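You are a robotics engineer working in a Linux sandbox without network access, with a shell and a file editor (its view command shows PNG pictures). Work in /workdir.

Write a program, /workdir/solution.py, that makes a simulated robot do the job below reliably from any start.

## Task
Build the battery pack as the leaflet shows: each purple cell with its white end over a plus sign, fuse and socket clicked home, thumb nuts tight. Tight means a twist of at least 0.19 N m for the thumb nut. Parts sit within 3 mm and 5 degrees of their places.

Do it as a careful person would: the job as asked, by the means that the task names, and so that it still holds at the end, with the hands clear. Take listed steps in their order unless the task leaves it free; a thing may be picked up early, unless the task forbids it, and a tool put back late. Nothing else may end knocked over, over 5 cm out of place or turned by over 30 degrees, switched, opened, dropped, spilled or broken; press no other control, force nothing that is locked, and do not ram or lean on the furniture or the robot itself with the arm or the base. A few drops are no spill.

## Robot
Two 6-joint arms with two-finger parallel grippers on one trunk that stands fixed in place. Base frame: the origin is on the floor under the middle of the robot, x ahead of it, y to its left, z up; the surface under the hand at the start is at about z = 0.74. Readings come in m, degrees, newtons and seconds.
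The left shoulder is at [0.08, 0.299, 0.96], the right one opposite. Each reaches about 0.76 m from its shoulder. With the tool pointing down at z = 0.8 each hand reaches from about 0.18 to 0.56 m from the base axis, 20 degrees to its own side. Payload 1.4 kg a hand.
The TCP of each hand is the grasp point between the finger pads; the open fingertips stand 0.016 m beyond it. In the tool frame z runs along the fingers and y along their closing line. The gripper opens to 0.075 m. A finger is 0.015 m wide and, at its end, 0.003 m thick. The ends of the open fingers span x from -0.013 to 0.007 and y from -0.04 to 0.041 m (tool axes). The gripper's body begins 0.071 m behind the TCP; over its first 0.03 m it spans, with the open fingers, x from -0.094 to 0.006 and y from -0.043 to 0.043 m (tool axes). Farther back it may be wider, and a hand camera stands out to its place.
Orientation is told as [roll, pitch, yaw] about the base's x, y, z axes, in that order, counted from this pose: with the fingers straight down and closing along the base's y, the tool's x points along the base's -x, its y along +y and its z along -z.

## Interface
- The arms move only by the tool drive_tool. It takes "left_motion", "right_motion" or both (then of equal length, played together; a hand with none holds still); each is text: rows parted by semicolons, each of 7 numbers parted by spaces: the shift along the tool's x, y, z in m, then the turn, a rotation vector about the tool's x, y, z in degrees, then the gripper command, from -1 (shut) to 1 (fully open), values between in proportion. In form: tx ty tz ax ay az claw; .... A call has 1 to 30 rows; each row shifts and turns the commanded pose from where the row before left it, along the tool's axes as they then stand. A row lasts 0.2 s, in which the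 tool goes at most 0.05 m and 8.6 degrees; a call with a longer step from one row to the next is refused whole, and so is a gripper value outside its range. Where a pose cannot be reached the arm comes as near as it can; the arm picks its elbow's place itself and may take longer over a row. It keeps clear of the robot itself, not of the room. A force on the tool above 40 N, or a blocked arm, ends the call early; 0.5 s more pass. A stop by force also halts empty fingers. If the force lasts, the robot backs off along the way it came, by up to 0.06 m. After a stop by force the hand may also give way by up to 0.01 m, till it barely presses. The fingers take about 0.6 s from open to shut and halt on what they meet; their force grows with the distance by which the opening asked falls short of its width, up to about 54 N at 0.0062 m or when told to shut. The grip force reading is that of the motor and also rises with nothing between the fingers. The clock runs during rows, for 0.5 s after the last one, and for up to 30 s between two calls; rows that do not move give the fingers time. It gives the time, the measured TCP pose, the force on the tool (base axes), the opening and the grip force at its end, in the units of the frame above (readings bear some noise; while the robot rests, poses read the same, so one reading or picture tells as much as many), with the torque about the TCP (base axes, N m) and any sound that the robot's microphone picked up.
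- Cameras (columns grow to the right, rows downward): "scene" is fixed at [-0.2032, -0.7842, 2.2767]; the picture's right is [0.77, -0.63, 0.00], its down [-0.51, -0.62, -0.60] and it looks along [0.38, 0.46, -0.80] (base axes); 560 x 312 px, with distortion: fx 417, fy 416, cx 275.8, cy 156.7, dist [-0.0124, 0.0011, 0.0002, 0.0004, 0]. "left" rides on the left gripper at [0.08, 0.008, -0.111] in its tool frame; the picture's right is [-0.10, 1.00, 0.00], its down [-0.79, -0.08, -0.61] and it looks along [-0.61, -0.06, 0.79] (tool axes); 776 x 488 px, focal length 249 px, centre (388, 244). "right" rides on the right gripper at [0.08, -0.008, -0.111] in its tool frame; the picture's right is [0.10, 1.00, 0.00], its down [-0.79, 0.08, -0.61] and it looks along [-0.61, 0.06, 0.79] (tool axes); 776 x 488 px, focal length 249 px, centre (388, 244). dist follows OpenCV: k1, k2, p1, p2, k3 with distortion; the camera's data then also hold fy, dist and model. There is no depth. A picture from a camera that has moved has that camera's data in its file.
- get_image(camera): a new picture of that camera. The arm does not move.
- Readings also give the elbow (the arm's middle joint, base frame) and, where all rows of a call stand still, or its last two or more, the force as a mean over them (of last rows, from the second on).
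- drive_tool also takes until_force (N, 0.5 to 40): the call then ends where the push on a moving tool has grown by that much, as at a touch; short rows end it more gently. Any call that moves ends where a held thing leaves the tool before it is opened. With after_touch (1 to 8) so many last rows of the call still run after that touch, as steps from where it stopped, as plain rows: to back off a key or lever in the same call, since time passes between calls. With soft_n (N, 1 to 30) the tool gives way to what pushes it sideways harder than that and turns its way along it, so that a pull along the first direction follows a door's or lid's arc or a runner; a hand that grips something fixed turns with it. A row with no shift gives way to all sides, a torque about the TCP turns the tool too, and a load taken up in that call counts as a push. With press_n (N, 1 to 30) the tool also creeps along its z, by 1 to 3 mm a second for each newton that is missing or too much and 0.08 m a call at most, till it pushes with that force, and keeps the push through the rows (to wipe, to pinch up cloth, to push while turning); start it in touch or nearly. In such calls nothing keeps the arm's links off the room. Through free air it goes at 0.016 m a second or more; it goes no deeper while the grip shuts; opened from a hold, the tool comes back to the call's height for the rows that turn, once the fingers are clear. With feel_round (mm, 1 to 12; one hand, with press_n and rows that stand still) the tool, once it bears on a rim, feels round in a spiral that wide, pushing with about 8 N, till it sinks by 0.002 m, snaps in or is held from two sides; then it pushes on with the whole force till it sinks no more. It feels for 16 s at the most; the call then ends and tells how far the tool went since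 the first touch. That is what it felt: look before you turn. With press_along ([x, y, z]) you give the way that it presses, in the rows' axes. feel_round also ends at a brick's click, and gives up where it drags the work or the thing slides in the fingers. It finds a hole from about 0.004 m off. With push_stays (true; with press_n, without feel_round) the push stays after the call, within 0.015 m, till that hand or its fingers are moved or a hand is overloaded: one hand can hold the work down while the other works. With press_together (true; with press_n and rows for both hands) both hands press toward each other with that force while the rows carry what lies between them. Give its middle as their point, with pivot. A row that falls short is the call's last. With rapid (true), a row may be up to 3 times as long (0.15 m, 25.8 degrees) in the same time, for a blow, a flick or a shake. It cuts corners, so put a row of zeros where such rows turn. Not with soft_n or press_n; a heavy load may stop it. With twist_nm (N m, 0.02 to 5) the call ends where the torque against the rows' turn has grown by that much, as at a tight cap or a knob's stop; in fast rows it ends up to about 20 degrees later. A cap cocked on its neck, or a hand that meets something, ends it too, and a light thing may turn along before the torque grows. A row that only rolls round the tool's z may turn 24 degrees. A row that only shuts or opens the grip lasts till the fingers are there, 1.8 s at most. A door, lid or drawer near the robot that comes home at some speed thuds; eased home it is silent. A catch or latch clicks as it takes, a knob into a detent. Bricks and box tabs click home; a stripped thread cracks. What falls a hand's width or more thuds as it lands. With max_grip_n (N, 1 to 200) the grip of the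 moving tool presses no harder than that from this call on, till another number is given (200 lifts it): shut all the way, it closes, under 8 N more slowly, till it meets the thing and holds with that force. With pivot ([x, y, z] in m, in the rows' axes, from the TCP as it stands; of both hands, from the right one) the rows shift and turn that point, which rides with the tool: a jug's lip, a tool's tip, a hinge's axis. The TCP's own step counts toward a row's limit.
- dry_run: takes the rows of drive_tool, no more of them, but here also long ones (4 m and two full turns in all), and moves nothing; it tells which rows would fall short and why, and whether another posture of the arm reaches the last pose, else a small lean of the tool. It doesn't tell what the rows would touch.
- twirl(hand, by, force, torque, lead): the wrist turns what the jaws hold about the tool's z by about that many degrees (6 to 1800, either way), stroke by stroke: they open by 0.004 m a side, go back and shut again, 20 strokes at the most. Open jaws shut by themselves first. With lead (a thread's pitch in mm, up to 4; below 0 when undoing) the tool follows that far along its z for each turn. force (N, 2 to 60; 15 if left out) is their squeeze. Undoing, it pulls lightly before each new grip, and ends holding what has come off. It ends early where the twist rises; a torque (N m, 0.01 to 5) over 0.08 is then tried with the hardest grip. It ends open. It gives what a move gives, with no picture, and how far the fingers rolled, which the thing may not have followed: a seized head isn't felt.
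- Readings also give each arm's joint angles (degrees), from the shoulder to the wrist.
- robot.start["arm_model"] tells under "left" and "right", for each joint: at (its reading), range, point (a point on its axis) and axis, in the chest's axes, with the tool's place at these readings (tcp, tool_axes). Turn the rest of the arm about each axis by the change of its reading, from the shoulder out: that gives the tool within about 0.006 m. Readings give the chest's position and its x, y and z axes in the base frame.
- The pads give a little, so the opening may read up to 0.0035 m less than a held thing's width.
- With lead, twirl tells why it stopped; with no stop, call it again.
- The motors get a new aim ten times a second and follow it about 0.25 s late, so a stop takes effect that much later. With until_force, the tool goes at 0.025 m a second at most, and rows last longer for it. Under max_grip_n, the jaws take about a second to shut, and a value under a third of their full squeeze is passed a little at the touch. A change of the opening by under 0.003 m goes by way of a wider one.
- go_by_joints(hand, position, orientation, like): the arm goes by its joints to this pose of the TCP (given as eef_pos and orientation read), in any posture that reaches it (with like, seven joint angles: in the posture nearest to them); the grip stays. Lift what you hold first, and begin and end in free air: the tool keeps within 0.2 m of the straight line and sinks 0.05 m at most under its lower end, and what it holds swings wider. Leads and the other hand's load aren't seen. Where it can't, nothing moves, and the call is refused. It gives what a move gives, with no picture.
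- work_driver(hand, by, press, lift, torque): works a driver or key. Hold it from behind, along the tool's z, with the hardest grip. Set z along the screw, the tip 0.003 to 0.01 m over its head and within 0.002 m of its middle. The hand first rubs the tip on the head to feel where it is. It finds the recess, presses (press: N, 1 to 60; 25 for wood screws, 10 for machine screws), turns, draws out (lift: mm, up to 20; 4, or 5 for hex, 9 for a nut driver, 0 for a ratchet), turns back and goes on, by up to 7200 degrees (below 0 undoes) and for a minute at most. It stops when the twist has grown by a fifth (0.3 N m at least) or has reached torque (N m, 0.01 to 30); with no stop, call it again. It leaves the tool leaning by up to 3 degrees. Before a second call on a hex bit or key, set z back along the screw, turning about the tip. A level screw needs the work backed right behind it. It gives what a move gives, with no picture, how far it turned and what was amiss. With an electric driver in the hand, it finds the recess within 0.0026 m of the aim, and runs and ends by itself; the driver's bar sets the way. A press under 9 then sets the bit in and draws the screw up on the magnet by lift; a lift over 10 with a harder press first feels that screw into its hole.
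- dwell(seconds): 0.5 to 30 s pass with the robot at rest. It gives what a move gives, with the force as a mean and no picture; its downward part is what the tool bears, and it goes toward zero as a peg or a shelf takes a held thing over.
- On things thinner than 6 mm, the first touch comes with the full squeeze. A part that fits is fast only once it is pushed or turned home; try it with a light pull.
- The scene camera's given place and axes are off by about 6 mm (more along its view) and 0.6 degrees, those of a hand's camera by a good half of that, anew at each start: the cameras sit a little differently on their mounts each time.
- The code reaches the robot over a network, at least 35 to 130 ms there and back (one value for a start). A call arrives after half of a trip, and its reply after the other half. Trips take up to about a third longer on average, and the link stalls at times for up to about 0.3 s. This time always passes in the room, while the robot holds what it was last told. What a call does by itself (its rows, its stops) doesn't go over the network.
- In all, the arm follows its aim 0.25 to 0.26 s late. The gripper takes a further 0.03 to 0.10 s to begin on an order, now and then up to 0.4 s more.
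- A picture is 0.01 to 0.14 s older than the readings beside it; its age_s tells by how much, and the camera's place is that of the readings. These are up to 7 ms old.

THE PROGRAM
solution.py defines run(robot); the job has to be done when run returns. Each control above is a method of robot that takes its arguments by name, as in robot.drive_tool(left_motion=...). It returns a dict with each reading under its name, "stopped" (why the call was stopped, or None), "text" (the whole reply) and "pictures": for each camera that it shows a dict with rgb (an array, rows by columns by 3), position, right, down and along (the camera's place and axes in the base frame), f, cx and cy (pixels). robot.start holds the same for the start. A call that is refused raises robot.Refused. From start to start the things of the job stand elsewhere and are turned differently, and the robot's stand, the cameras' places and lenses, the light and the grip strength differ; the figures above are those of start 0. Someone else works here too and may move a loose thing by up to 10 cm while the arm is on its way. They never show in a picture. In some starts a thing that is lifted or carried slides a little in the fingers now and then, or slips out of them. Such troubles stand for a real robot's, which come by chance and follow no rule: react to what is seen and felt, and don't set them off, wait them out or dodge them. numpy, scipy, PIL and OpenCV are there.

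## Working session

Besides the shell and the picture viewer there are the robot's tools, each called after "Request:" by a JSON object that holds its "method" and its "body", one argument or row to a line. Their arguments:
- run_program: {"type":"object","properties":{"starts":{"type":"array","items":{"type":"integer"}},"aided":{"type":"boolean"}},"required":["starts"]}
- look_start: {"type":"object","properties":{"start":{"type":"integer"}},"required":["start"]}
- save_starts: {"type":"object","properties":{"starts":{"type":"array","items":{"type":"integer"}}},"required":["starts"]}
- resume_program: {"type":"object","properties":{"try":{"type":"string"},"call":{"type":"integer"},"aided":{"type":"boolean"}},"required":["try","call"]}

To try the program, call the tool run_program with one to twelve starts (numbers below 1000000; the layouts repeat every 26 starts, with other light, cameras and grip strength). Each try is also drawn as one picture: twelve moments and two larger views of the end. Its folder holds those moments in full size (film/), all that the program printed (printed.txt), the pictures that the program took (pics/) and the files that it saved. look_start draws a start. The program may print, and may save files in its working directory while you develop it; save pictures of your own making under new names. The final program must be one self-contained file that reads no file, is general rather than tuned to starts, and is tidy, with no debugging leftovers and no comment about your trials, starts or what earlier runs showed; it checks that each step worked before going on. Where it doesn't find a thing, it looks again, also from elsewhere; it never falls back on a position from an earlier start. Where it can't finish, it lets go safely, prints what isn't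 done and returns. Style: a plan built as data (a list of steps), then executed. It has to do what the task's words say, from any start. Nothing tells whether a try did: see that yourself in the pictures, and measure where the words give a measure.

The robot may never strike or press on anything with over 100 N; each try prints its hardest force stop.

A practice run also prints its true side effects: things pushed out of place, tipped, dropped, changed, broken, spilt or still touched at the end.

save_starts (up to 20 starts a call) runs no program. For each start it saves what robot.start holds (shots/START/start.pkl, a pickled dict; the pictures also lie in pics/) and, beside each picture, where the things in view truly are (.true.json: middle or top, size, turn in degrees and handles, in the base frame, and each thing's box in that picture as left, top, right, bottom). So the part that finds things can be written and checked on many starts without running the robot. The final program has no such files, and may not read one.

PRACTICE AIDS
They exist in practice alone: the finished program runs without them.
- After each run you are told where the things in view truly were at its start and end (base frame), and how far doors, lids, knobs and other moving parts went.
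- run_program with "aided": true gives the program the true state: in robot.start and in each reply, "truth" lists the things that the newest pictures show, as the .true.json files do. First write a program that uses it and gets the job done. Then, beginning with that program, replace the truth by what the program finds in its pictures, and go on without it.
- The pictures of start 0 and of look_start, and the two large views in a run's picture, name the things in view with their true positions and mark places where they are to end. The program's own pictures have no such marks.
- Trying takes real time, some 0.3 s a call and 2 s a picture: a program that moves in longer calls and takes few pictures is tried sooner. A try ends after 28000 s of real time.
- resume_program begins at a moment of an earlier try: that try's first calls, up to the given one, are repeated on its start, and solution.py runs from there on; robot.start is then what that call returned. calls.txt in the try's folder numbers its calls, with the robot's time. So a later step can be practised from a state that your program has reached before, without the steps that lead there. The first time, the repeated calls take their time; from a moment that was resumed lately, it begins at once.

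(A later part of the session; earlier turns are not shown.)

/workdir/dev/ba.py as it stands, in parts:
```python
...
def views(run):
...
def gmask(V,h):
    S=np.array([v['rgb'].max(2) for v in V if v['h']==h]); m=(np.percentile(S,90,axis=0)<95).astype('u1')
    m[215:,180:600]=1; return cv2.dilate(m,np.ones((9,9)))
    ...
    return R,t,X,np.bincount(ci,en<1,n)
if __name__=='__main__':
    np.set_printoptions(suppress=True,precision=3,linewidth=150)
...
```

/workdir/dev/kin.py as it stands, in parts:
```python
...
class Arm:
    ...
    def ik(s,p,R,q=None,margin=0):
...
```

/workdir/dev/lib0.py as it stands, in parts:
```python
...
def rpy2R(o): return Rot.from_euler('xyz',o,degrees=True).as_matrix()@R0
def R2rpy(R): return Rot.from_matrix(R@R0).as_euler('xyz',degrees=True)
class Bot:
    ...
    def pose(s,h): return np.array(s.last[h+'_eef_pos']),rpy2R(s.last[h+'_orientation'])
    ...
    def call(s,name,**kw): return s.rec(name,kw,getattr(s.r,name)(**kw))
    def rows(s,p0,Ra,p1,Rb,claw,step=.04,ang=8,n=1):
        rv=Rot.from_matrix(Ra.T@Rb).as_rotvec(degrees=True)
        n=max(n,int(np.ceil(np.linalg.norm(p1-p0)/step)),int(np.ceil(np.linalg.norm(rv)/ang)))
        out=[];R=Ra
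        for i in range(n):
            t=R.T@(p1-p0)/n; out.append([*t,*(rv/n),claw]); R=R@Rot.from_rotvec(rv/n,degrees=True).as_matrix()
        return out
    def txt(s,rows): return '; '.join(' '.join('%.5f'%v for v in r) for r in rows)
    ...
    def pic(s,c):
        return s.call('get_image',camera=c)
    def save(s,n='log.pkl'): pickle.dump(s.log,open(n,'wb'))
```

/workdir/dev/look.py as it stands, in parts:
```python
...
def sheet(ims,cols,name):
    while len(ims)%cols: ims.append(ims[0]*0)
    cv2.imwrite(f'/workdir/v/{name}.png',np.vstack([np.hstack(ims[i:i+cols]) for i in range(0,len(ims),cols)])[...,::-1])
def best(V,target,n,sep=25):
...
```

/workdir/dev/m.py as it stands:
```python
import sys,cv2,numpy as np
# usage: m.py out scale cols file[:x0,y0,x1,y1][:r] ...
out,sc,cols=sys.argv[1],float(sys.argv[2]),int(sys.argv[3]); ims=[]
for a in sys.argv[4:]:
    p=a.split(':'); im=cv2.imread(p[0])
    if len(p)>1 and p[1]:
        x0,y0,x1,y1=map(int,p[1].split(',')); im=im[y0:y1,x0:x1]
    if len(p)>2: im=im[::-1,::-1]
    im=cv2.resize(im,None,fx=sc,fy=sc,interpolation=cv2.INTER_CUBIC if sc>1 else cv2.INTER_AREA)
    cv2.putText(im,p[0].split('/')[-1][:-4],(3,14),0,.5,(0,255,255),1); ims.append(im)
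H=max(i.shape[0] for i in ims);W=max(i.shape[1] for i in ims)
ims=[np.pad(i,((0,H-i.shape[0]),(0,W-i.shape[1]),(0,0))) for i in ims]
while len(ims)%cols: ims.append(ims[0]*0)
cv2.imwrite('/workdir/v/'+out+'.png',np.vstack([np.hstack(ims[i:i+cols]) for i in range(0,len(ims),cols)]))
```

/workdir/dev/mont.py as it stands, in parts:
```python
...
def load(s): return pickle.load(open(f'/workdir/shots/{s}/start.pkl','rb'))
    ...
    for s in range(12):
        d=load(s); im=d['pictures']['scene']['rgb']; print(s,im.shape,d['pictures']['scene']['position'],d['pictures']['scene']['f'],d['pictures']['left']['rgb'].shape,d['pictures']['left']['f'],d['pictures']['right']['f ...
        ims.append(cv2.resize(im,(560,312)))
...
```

View /workdir/v/a.png

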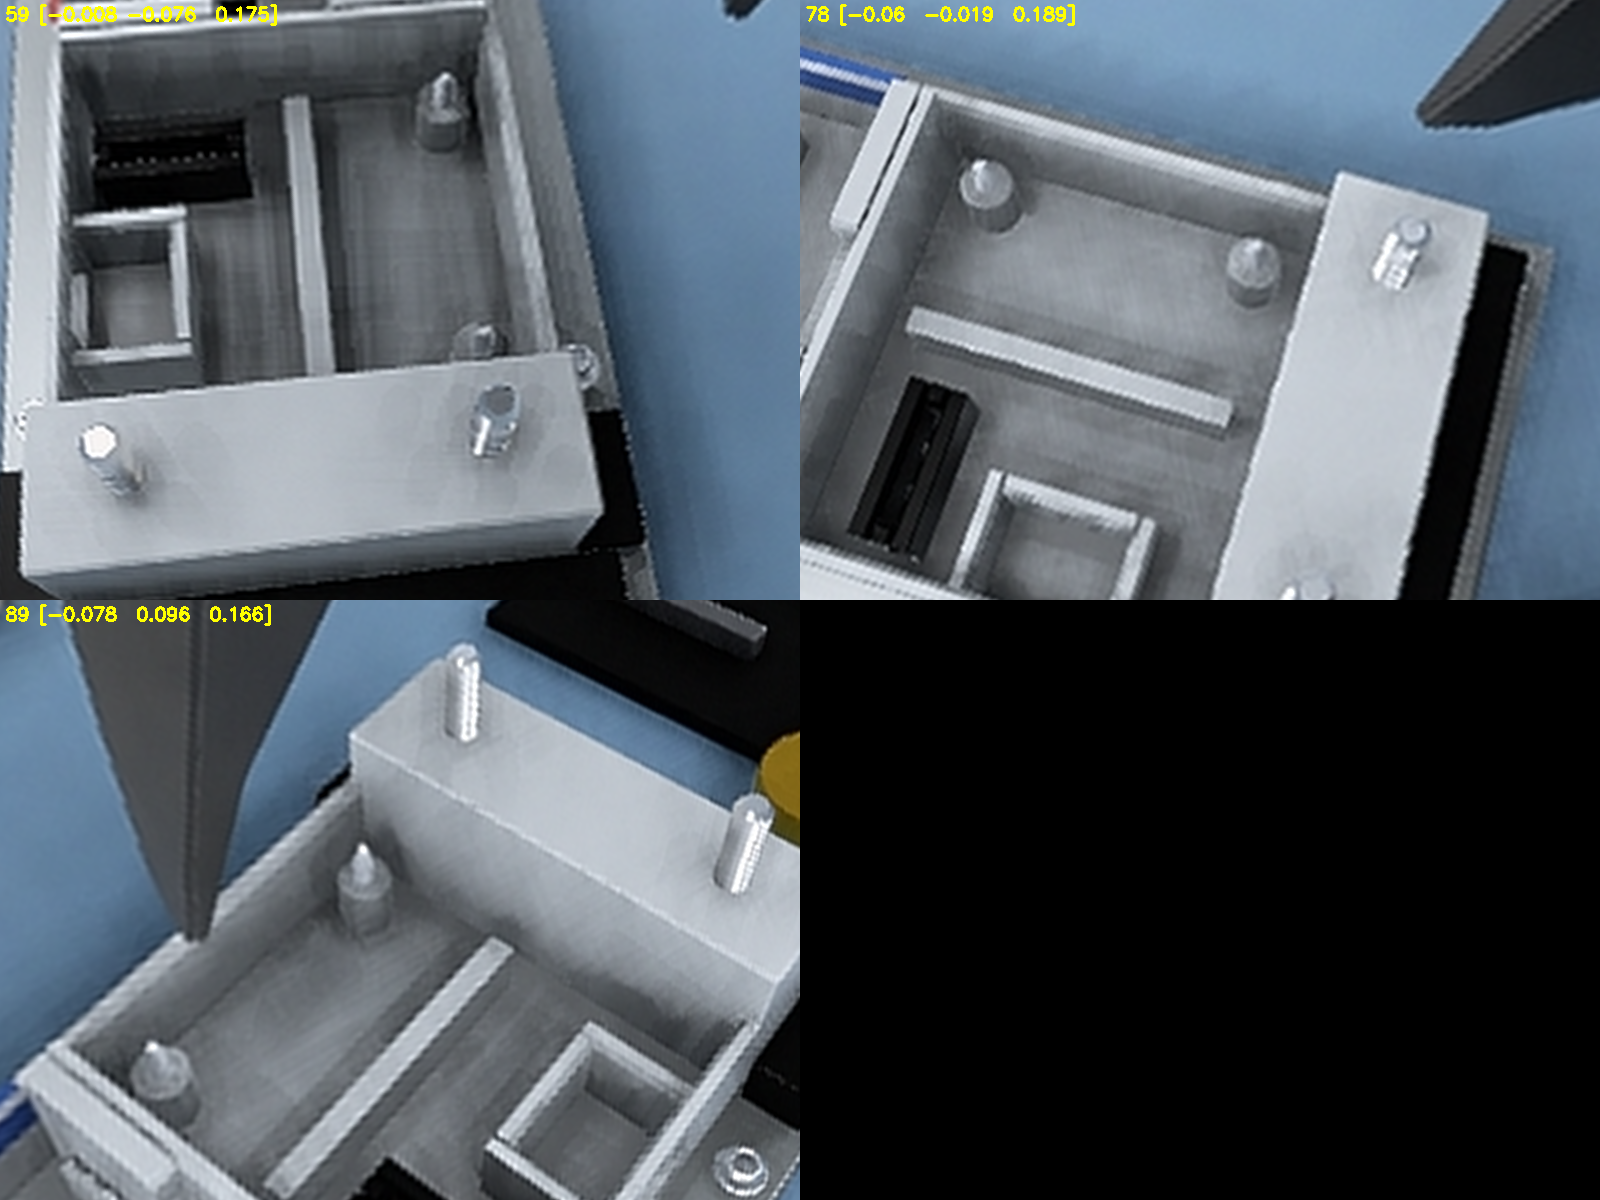

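```bash
cd /workdir/dev; cat > sweep.py <<'E'
from look import *
from ba import gmask
def stack(V,M,o,ex,ey,W,H,res,minc=.75,gray=True):
    out=[];ws=[];n=np.cross(ex,ey)
    for v in V:
        K=np.array([[v['f'],0,387.5],[0,v['f'],243.5],[0,0,1]]);Hm=K@v['R'].T@np.c_[np.array(ex)*res,np.array(ey)*res,np.array(o)-v['t']]
        w=cv2.warpPerspective(v['g'] if gray else v['c'],Hm,(W,H),flags=cv2.WARP_INVERSE_MAP|cv2.INTER_CUBIC)
        m=cv2.warpPerspective(1-M[v['h']],Hm,(W,H),flags=cv2.WARP_INVERSE_MAP|cv2.INTER_NEAREST).astype('f4')
        X,Y=np.meshgrid(np.arange(W,dtype='f4'),np.arange(H,dtype='f4'));d=np.array(o)-v['t'];a=d@ex+X*res;b=d@ey+Y*res;c=d@n
        r=np.sqrt(a*a+b*b+c*c);m*=(abs(c)/r>minc)&(Hm[2,0]*X+Hm[2,1]*Y+Hm[2,2]>0)
        out.append(w);ws.append((m*(abs(c)/r)**6/(r/.2)**3).astype('f4'))
    return out,ws
def prep(V):
    M={h:gmask(V,h) for h in set(v['h'] for v in V)};V=[v for v in V if v['cnt']>60]
    for v in V:
        g=cv2.cvtColor(v['rgb'],cv2.COLOR_RGB2GRAY).astype('f4');v['c']=v['rgb'].astype('f4')
        g=np.log(g+25);v['g']=g-cv2.GaussianBlur(g,(0,0),3)
    return V,M
if __name__=='__main__':
    V,X=pickle.load(open('v5.pkl','rb'));V,M=prep(V)
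    res=.0004;W,H=1000,350;best=np.zeros((H,W))-1;Z=best*0;img=np.zeros((H,W,3))
    for z in np.arange(.738,.802,.001):
        a=([.49,.2,z],np.array([0,-1,0]),np.array([-1,0,0]),W,H,res)
        S,w=stack(V,M,*a);sw=sum(w)+1e-6;mu=sum(s*k for s,k in zip(S,w))/sw;m2=sum(s*s*k for s,k in zip(S,w))/sw
        sc=cv2.GaussianBlur(mu*mu,(0,0),2)/(cv2.GaussianBlur(m2,(0,0),2)+1e-4)
        S,w=stack(V,M,*a,gray=False);c=sum(s*k[...,None] for s,k in zip(S,w))/sw[...,None]
        b=sc>best;best[b]=sc[b];Z[b]=z;img[b]=c[b]
    pickle.dump((Z,best,img),open('sw.pkl','wb'))
    col=cv2.applyColorMap(((Z-.738)/.064*255).astype('u1'),cv2.COLORMAP_TURBO)[...,::-1].copy();col[best<.25]=0
    for i,z in enumerate(np.arange(.74,.801,.005)): cv2.putText(col,'%d'%round(z*1000),(10+60*i,15),0,.6,[int(a) for a in cv2.applyColorMap(np.array([[(z-.738)/.064*255]]).astype('u1'),cv2.COLORMAP_TURBO)[0,0,::-1]],2)
    sheet([cv2.resize(i,None,fx=1.7,fy=1.7) for i in(img.clip(0,255).astype('u1'),col)],1,'a')
E
time python3 sweep.py
```

```text
real	3m23.424s
user	3m59.733s
sys	0m14.794s
```

View /workdir/v/a.png

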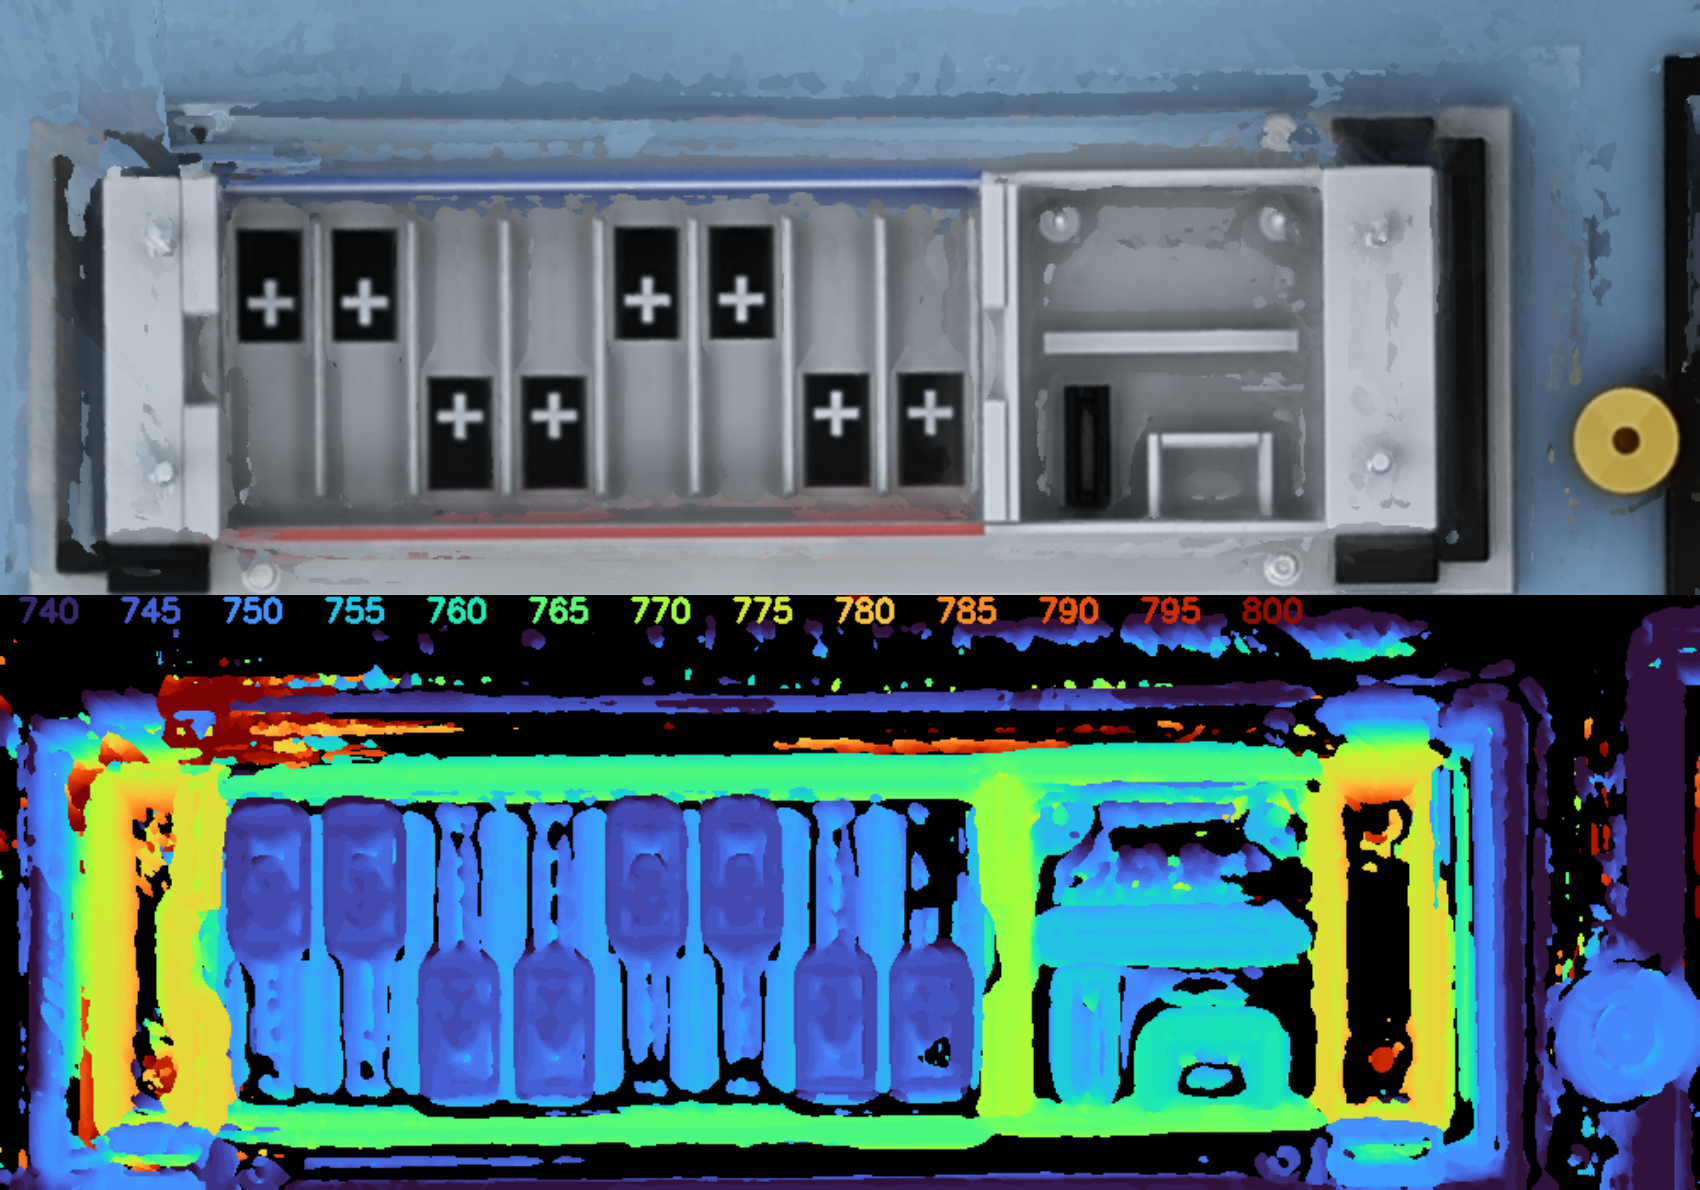

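```bash
cd /workdir; cat >> dev/lib0.py <<'E'
def go(b,h,p,R,hold=2):
    a=b.cmd[h]; rows=b.rows(*a,np.array(p),R,b.claw[h])+[[0]*6+[b.claw[h]]]*hold
    for i in range(0,len(rows),30): r=b.call('drive_tool',**{h+'_motion':b.txt(rows[i:i+30])})
    b.cmd[h]=(np.array(p),R); b.log[-1][1]['cmd']=b.cmd[h]
    e=np.linalg.norm(b.pose(h)[0]-p)
    if e>.012 or r['stopped']: print('off',h,p,R2rpy(R),e,r['stopped']); b.cmd[h]=b.pose(h)
E
cat > solution.py <<'E'
import sys; sys.path.insert(0,'/workdir/dev')
from kin import *
np.set_printoptions(suppress=True,precision=3,linewidth=150)
def run(robot):
    b=Bot(robot); rng=np.random.default_rng(2)
    T={'left':[([.41,.11,.765],.085,8),([.41,.02,.76],.09,5),([.41,-.04,.765],.085,4),([.49,.33,.76],.10,6),([.53,.33,.76],.10,3),([.335,.096,.75],.10,3),([.258,.15,.745],.10,3),([.258,.017,.76],.11,4)],
       'right':[([.40,-.085,.755],.095,8),([.41,-.04,.765],.085,4),([.438,-.271,.75],.085,6),([.456,-.392,.76],.085,7),([.396,-.184,.748],.10,3),([.176,-.157,.75],.10,6),([.252,-.315,.747],.10,4)]}
    for h,sg in(('left',1),('right',-1)):
        arm=Arm(robot.start,h); home=b.cmd[h]; P=[]; b.claw[h]=-1
        arm.rng[2,0]=np.radians(20)
        for tg,d,n in T[h]:
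          dirs=[];tries=0
          while len(dirs)<n and tries<1500:
            tries+=1
            yaw=rng.uniform(-150,150); tilt=rng.uniform(15,40)
            R=Rot.from_euler('z',yaw,degrees=True).as_matrix()@rpy2R([rng.uniform(-10,10),-tilt,0])
            a=R@np.array([rng.uniform(-.3,.08),rng.uniform(-.6,.6),1]); a/=np.linalg.norm(a)
            c=np.array(tg)-a*d*(1+tries/3000); p=c-R@[.08,0,-.111]
            over=abs(p[0]-.41)<.12 and abs(p[1])<.22
            if c[2]<.835 or p[2]<(.83 if over else .812) or p[0]>.53 or p[0]<.17 or c[0]<.17 or any(a@x>np.cos(np.radians(22)) for x in dirs): continue
            q,e=arm.ik(p,R,margin=np.radians(6))
            if e<1e-4: P.append((q,p,R)); dirs.append(a)
          print(tg,len(dirs))
        q=arm.q0
        while P:
            i=int(np.argmin([np.abs(x[0]-q).sum() for x in P])); q,p,R=P.pop(i)
            go(b,h,b.cmd[h][0]+[0,0,.04],b.cmd[h][1],0);go(b,h,p+[0,0,.04],R,0)
            go(b,h,p,R); b.pic(h)
        b.claw[h]=1; go(b,h,b.cmd[h][0]+[0,0,.04],b.cmd[h][1],0); go(b,h,*home)
    b.save()
E
```

```text
(no output)
```

Request:
{"method": "run_program", "body": {
  "starts": [5]
}}

```text
start 5: the program ran to its end; ended at 171 s after 152 calls; force stops 0; side effects: none; picture: runs/006_start5/film.png
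truly, at the start (base frame, m): battery cell middle [0.321, 0.379, 0.753], turned -82.0 degrees; battery cell middle [0.326, 0.338, 0.753], turned -82.0 degrees; battery cell middle [0.332, 0.296, 0.753], turned -82.0 degrees; battery cell middle [0.335, 0.096, 0.749], turned -163.0 degrees; battery cell middle [0.238, 0.393, 0.753], turned -19.0 degrees; battery cell middle [0.247, 0.326, 0.753], turned -82.0 degrees; battery cell middle [0.253, 0.285, 0.753], turned -82.0 degrees; battery cell middle [0.259, 0.243, 0.753], turned -82.0 degrees; contact plate middle [0.488, 0.329, 0.761], turned -95.0 degrees; contact plate middle [0.532, 0.325, 0.761], turned -95.0 degrees; control board middle [0.176, -0.157, 0.75], turned 80.0 degrees; hold-down bar middle [0.252, -0.315, 0.747], turned -98.0 degrees; pack lid middle [0.258, 0.017, 0.759], turned -90.0 degrees; fuse middle [0.438, -0.271, 0.75], turned -15.0 degrees; output socket middle [0.456, -0.392, 0.762], turned -22.0 degrees; thumb nut middle [0.396, -0.184, 0.748], turned 125.0 degrees
truly, at the end (base frame, m): battery cell middle [0.321, 0.379, 0.753], turned -82.0 degrees; battery cell middle [0.326, 0.338, 0.753], turned -82.0 degrees; battery cell middle [0.332, 0.296, 0.753], turned -82.0 degrees; battery cell middle [0.335, 0.096, 0.749], turned -163.0 degrees; battery cell middle [0.238, 0.393, 0.753], turned -19.0 degrees; battery cell middle [0.247, 0.326, 0.753], turned -82.0 degrees; battery cell middle [0.253, 0.285, 0.753], turned -82.0 degrees; battery cell middle [0.259, 0.243, 0.753], turned -82.0 degrees; contact plate middle [0.488, 0.329, 0.761], turned -95.0 degrees; contact plate middle [0.532, 0.325, 0.761], turned -95.0 degrees; control board middle [0.176, -0.157, 0.75],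 turned 80.0 degrees; hold-down bar middle [0.252, -0.315, 0.747], turned -98.0 degrees; pack lid middle [0.258, 0.017, 0.759], turned -90.0 degrees; fuse middle [0.438, -0.271, 0.75], turned -15.0 degrees; output socket middle [0.456, -0.392, 0.762], turned -22.0 degrees; thumb nut middle [0.396, -0.184, 0.748], turned 125.0 degrees
[0.41, 0.11, 0.765] 1
[0.41, 0.02, 0.76] 1
[0.41, -0.04, 0.765] 0
[0.49, 0.33, 0.76] 6
[0.53, 0.33, 0.76] 3
[0.335, 0.096, 0.75] 2
[0.258, 0.15, 0.745] 3
[0.258, 0.017, 0.76] 4
off left [0.269 0.083 0.814] [ -2.301 -37.217 -40.747] 0.012763806637346725 None
[0.4, -0.085, 0.755] 1
[0.41, -0.04, 0.765] 0
[0.438, -0.271, 0.75] 0
[0.456, -0.392, 0.76] 6
[0.396, -0.184, 0.748] 3
[0.176, -0.157, 0.75] 3
[0.252, -0.315, 0.747] 4
off right [ 0.232 -0.127  0.862] [ -6.746 -39.073  68.049] 0.013468881463202957 None
off right [ 0.305 -0.269  0.853] [  6.508 -39.65   -6.599] 0.012598343415373277 None
off right [ 0.305 -0.269  0.813] [  6.508 -39.65   -6.599] 0.020415493376637953 None
```

```bash
cd /workdir; cat $(ls -d runs/* | tail -1)/printed.txt | cut -c1-130; cd $(ls -d runs/* | tail -1)/pics; ls *.png | wc -l; python3 ../../../dev/m.py a 0.3 8 $(ls *.png | tail -n +4 | sed 's/$/:0,0,776,330/')
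```

```text
[0.41, 0.11, 0.765] 1
[0.41, 0.02, 0.76] 1
[0.41, -0.04, 0.765] 0
[0.49, 0.33, 0.76] 6
[0.53, 0.33, 0.76] 3
[0.335, 0.096, 0.75] 2
[0.258, 0.15, 0.745] 3
[0.258, 0.017, 0.76] 4
off left [0.269 0.083 0.814] [ -2.301 -37.217 -40.747] 0.012763806637346725 None
[0.4, -0.085, 0.755] 1
[0.41, -0.04, 0.765] 0
[0.438, -0.271, 0.75] 0
[0.456, -0.392, 0.76] 6
[0.396, -0.184, 0.748] 3
[0.176, -0.157, 0.75] 3
[0.252, -0.315, 0.747] 4
off right [ 0.232 -0.127  0.862] [ -6.746 -39.073  68.049] 0.013468881463202957 None
off right [ 0.305 -0.269  0.853] [  6.508 -39.65   -6.599] 0.012598343415373277 None
off right [ 0.305 -0.269  0.813] [  6.508 -39.65   -6.599] 0.020415493376637953 None
40
```

View /workdir/v/a.png

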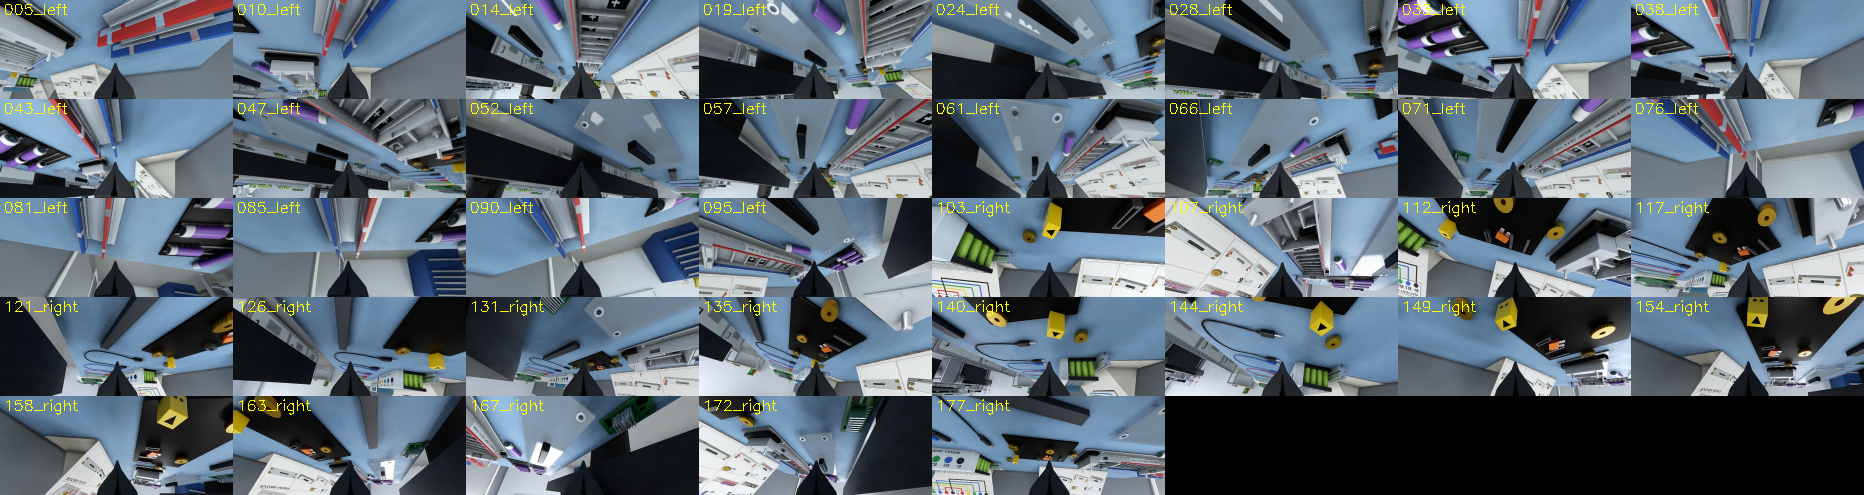

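```bash
cd /workdir/runs/006_start5/pics; python3 ../../../dev/m.py a 1.6 2 014_left.png:130,0,680,280:r 107_right.png:130,0,680,280:r 005_left.png:226,0,776,280:r 010_left.png:100,0,650,280:r 112_right.png:50,0,600,280:r 149_right.png:200,0,750,280:r
```

```text
(no output)
```

View /workdir/v/a.png

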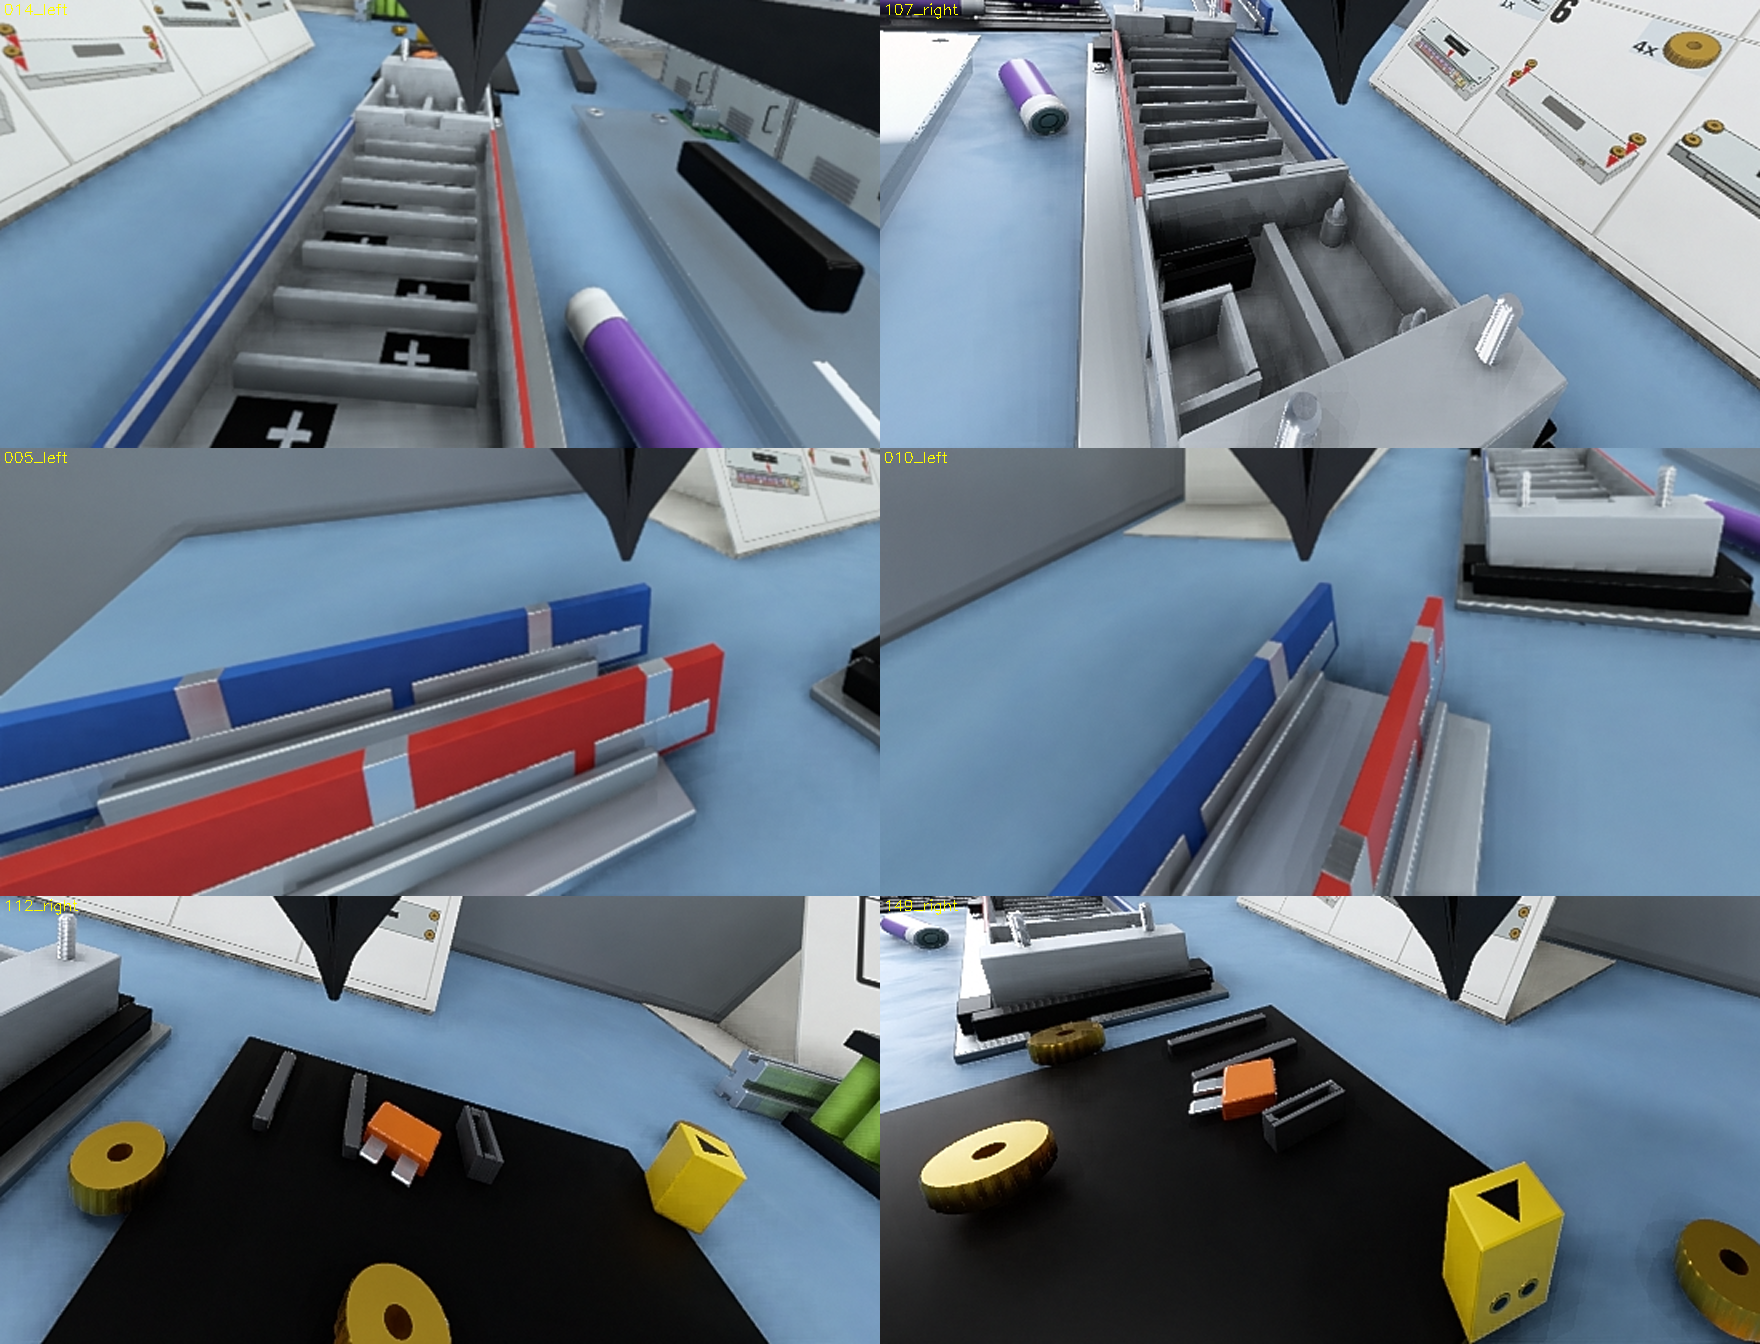

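```bash
cd /workdir; cat > solution.py <<'E'
import sys; sys.path.insert(0,'/workdir/dev')
from kin import *
np.set_printoptions(suppress=True,precision=3,linewidth=150)
def Z(a): return Rot.from_euler('z',a,degrees=True).as_matrix()
def run(robot):
    b=Bot(robot)
    go(b,'left',[.36,.22,.98],Z(-90)@rpy2R([0,-30,0]))
    go(b,'left',[.36,.16,.98],Z(-90)@rpy2R([0,-70,0]))
    for yaw,c in((0,-.5),(0,1),(45,1),(90,-.5),(90,1),(-70,-.5)):
        b.claw['right']=c
        go(b,'right',[.36,-.08,.87],Z(yaw)@rpy2R([0,0,0])); b.pic('left'); b.pic('right')
    for c in (1,.6,.2,-.2,-.6,-1):
        b.claw['right']=c;b.claw['left']=c
        go(b,'right',[.36,-.18,1.0],Z(0)@rpy2R([0,-60,0]));go(b,'left',[.36,.18,1.0],Z(0)@rpy2R([0,-60,0]),4);b.pic('left'); b.pic('right')
        print(b.last['left_finger_gap'],b.last['right_finger_gap'],b.last['left_finger_force'])
    b.save()
E
```

```text
(no output)
```

Request:
{"method": "run_program", "body": {
  "starts": [5]
}}

```text
start 5: the program ran to its end; ended at 47 s after 44 calls; force stops 0; side effects: none; picture: runs/007_start5/film.png
truly, at the start (base frame, m): battery cell middle [0.321, 0.379, 0.753], turned -82.0 degrees; battery cell middle [0.326, 0.338, 0.753], turned -82.0 degrees; battery cell middle [0.332, 0.296, 0.753], turned -82.0 degrees; battery cell middle [0.335, 0.096, 0.749], turned -163.0 degrees; battery cell middle [0.238, 0.393, 0.753], turned -19.0 degrees; battery cell middle [0.247, 0.326, 0.753], turned -82.0 degrees; battery cell middle [0.253, 0.285, 0.753], turned -82.0 degrees; battery cell middle [0.259, 0.243, 0.753], turned -82.0 degrees; contact plate middle [0.488, 0.329, 0.761], turned -95.0 degrees; contact plate middle [0.532, 0.325, 0.761], turned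 -95.0 degrees; control board middle [0.176, -0.157, 0.75], turned 80.0 degrees; hold-down bar middle [0.252, -0.315, 0.747], turned -98.0 degrees; pack lid middle [0.258, 0.017, 0.759], turned -90.0 degrees; fuse middle [0.438, -0.271, 0.75], turned -15.0 degrees; output socket middle [0.456, -0.392, 0.762], turned -22.0 degrees; thumb nut middle [0.396, -0.184, 0.748], turned 125.0 degrees
truly, at the end (base frame, m): battery cell middle [0.321, 0.379, 0.753], turned -82.0 degrees; battery cell middle [0.326, 0.338, 0.753], turned -82.0 degrees; battery cell middle [0.332, 0.296, 0.753], turned -82.0 degrees; battery cell middle [0.335, 0.096, 0.749], turned -163.0 degrees; battery cell middle [0.238, 0.393, 0.753], turned -19.0 degrees; battery cell middle [0.247, 0.326, 0.753], turned -82.0 degrees; battery cell middle [0.253, 0.285, 0.753], turned -82.0 degrees; battery cell middle [0.259, 0.243, 0.753], turned -82.0 degrees; contact plate middle [0.488, 0.329, 0.761], turned -95.0 degrees; contact plate middle [0.532, 0.325, 0.761], turned -95.0 degrees; control board middle [0.176, -0.157, 0.75], turned 80.0 degrees; hold-down bar middle [0.252, -0.315, 0.747], turned -98.0 degrees; pack lid middle [0.258, 0.017, 0.759], turned -90.0 degrees; fuse middle [0.438, -0.271, 0.75], turned -15.0 degrees; output socket middle [0.456, -0.392, 0.762], turned -22.0 degrees; thumb nut middle [0.373, -0.267, 0.753], turned 90.0 degrees
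0.0751 0.0748 0.1
0.0601 0.0594 0.1
0.045 0.0449 0.1
0.03 0.0296 0.0
0.015 0.0146 0.0
0.0 0.0001 42.7
```

```bash
cd /workdir/dev; cat > gr.py <<'E'
from look import *
from ba import views
from kin import *
import glob
run=sorted(glob.glob('../runs/007*'))[0].split('/')[-1]
V=views(run);ims=[]
for k,ax in((0,0),(6,1),(8,1)):
    v=V[k];p=np.array(v['rd']['right_eef_pos']);Q=rpy2R(v['rd']['right_orientation']);print(v['t'],p,(v['t']-p)@Q)
    res=.0004;W,H=600,640;ex=Q[:,ax];o=p-ex*.12+Q[:,2]*-.22
    K=np.array([[v['f'],0,387.5],[0,v['f'],243.5],[0,0,1]]);Hm=K@v['R'].T@np.c_[ex*res,Q[:,2]*res,o-v['t']]
    im=cv2.warpPerspective(v['rgb'],Hm,(W,H),flags=cv2.WARP_INVERSE_MAP|cv2.INTER_CUBIC);im=(255*(im/255)**.55).astype('u1')
    for i in range(0,W,50): cv2.putText(im,'%d'%round(i*.4-120),(i,12),0,.35,(255,0,0))
    for j in range(0,H,50): cv2.putText(im,'%d'%round(j*.4-220),(0,j),0,.35,(255,0,0))
    im[::25,::25]=im[1::25,::25]=im[::25,1::25]=(255,255,0);cv2.circle(im,(300,550),3,(255,0,0));ims.append(im)
sheet(ims,3,'a')
E
python3 gr.py
```

```text
[0.3662 0.2946 0.9431] [ 0.3584 -0.0796  0.8703] [-0.0104122   0.37463555 -0.07018628]
[0.366  0.2946 0.9431] [ 0.3584 -0.0803  0.8685] [-0.37469634 -0.00301115 -0.07593757]
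[0.366  0.2946 0.9431] [ 0.3584 -0.0801  0.8687] [-0.37449007 -0.00366905 -0.07574258]
```

View /workdir/v/a.png

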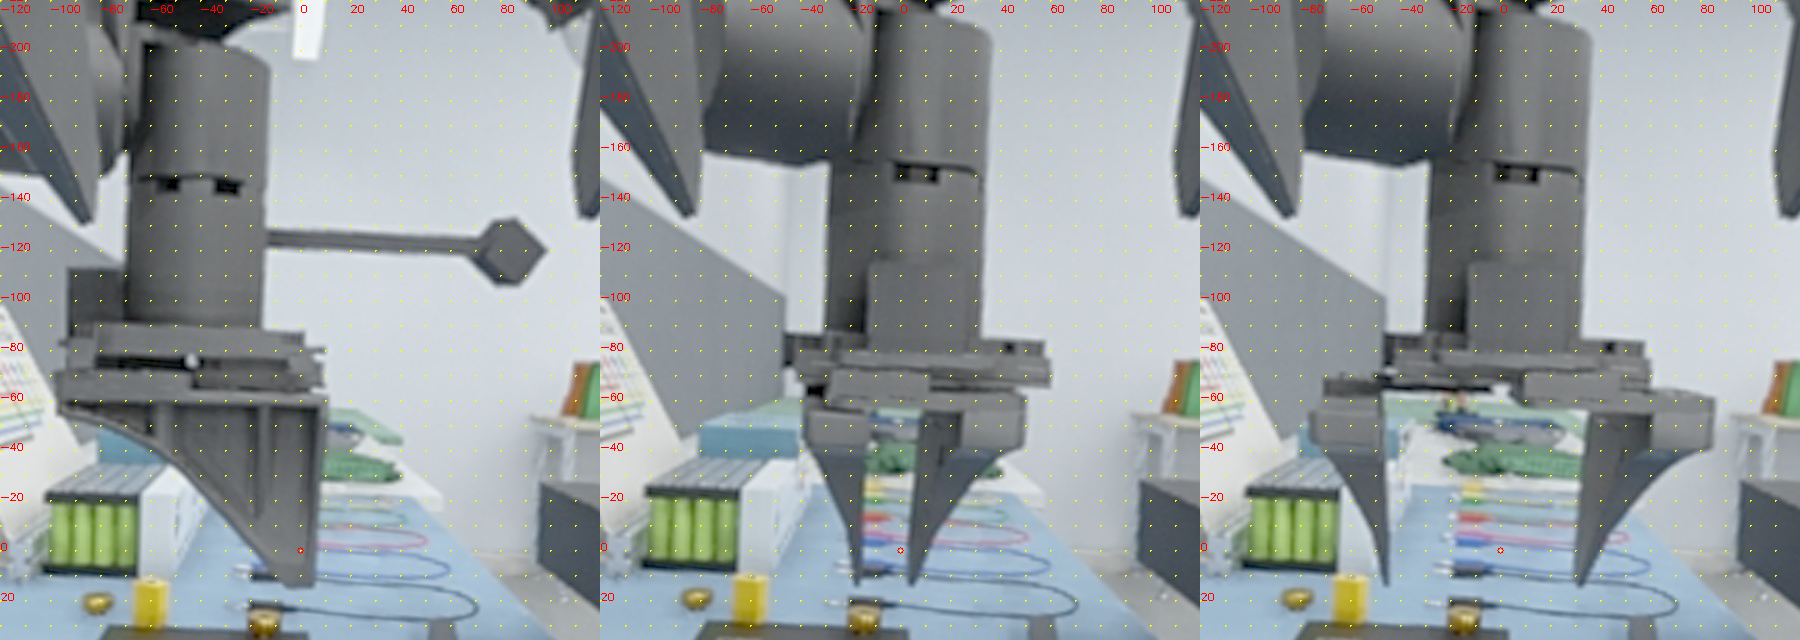

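```bash
cd /workdir/dev; python3 -c "
from look import *
from ba import views
V=views('007_start5');ims=[]
for k in (12,13,18,19,22,23):
    im=cv2.resize(V[k]['rgb'][200:400,240:540],None,fx=3,fy=3,interpolation=cv2.INTER_CUBIC);im=(255*(im/255)**.5).astype('u1')
    for i in range(0,300,20): cv2.putText(im,'%d'%(240+i),(i*3,10),0,.35,(255,0,0))
    for j in range(20,200,20): cv2.putText(im,'%d'%(200+j),(0,j*3),0,.35,(255,0,0))
    im[1::30,1::30]=im[2::30,1::30]=(255,255,0);ims.append(im)
sheet(ims[:4],2,'a')
"
```

```text
(no output)
```

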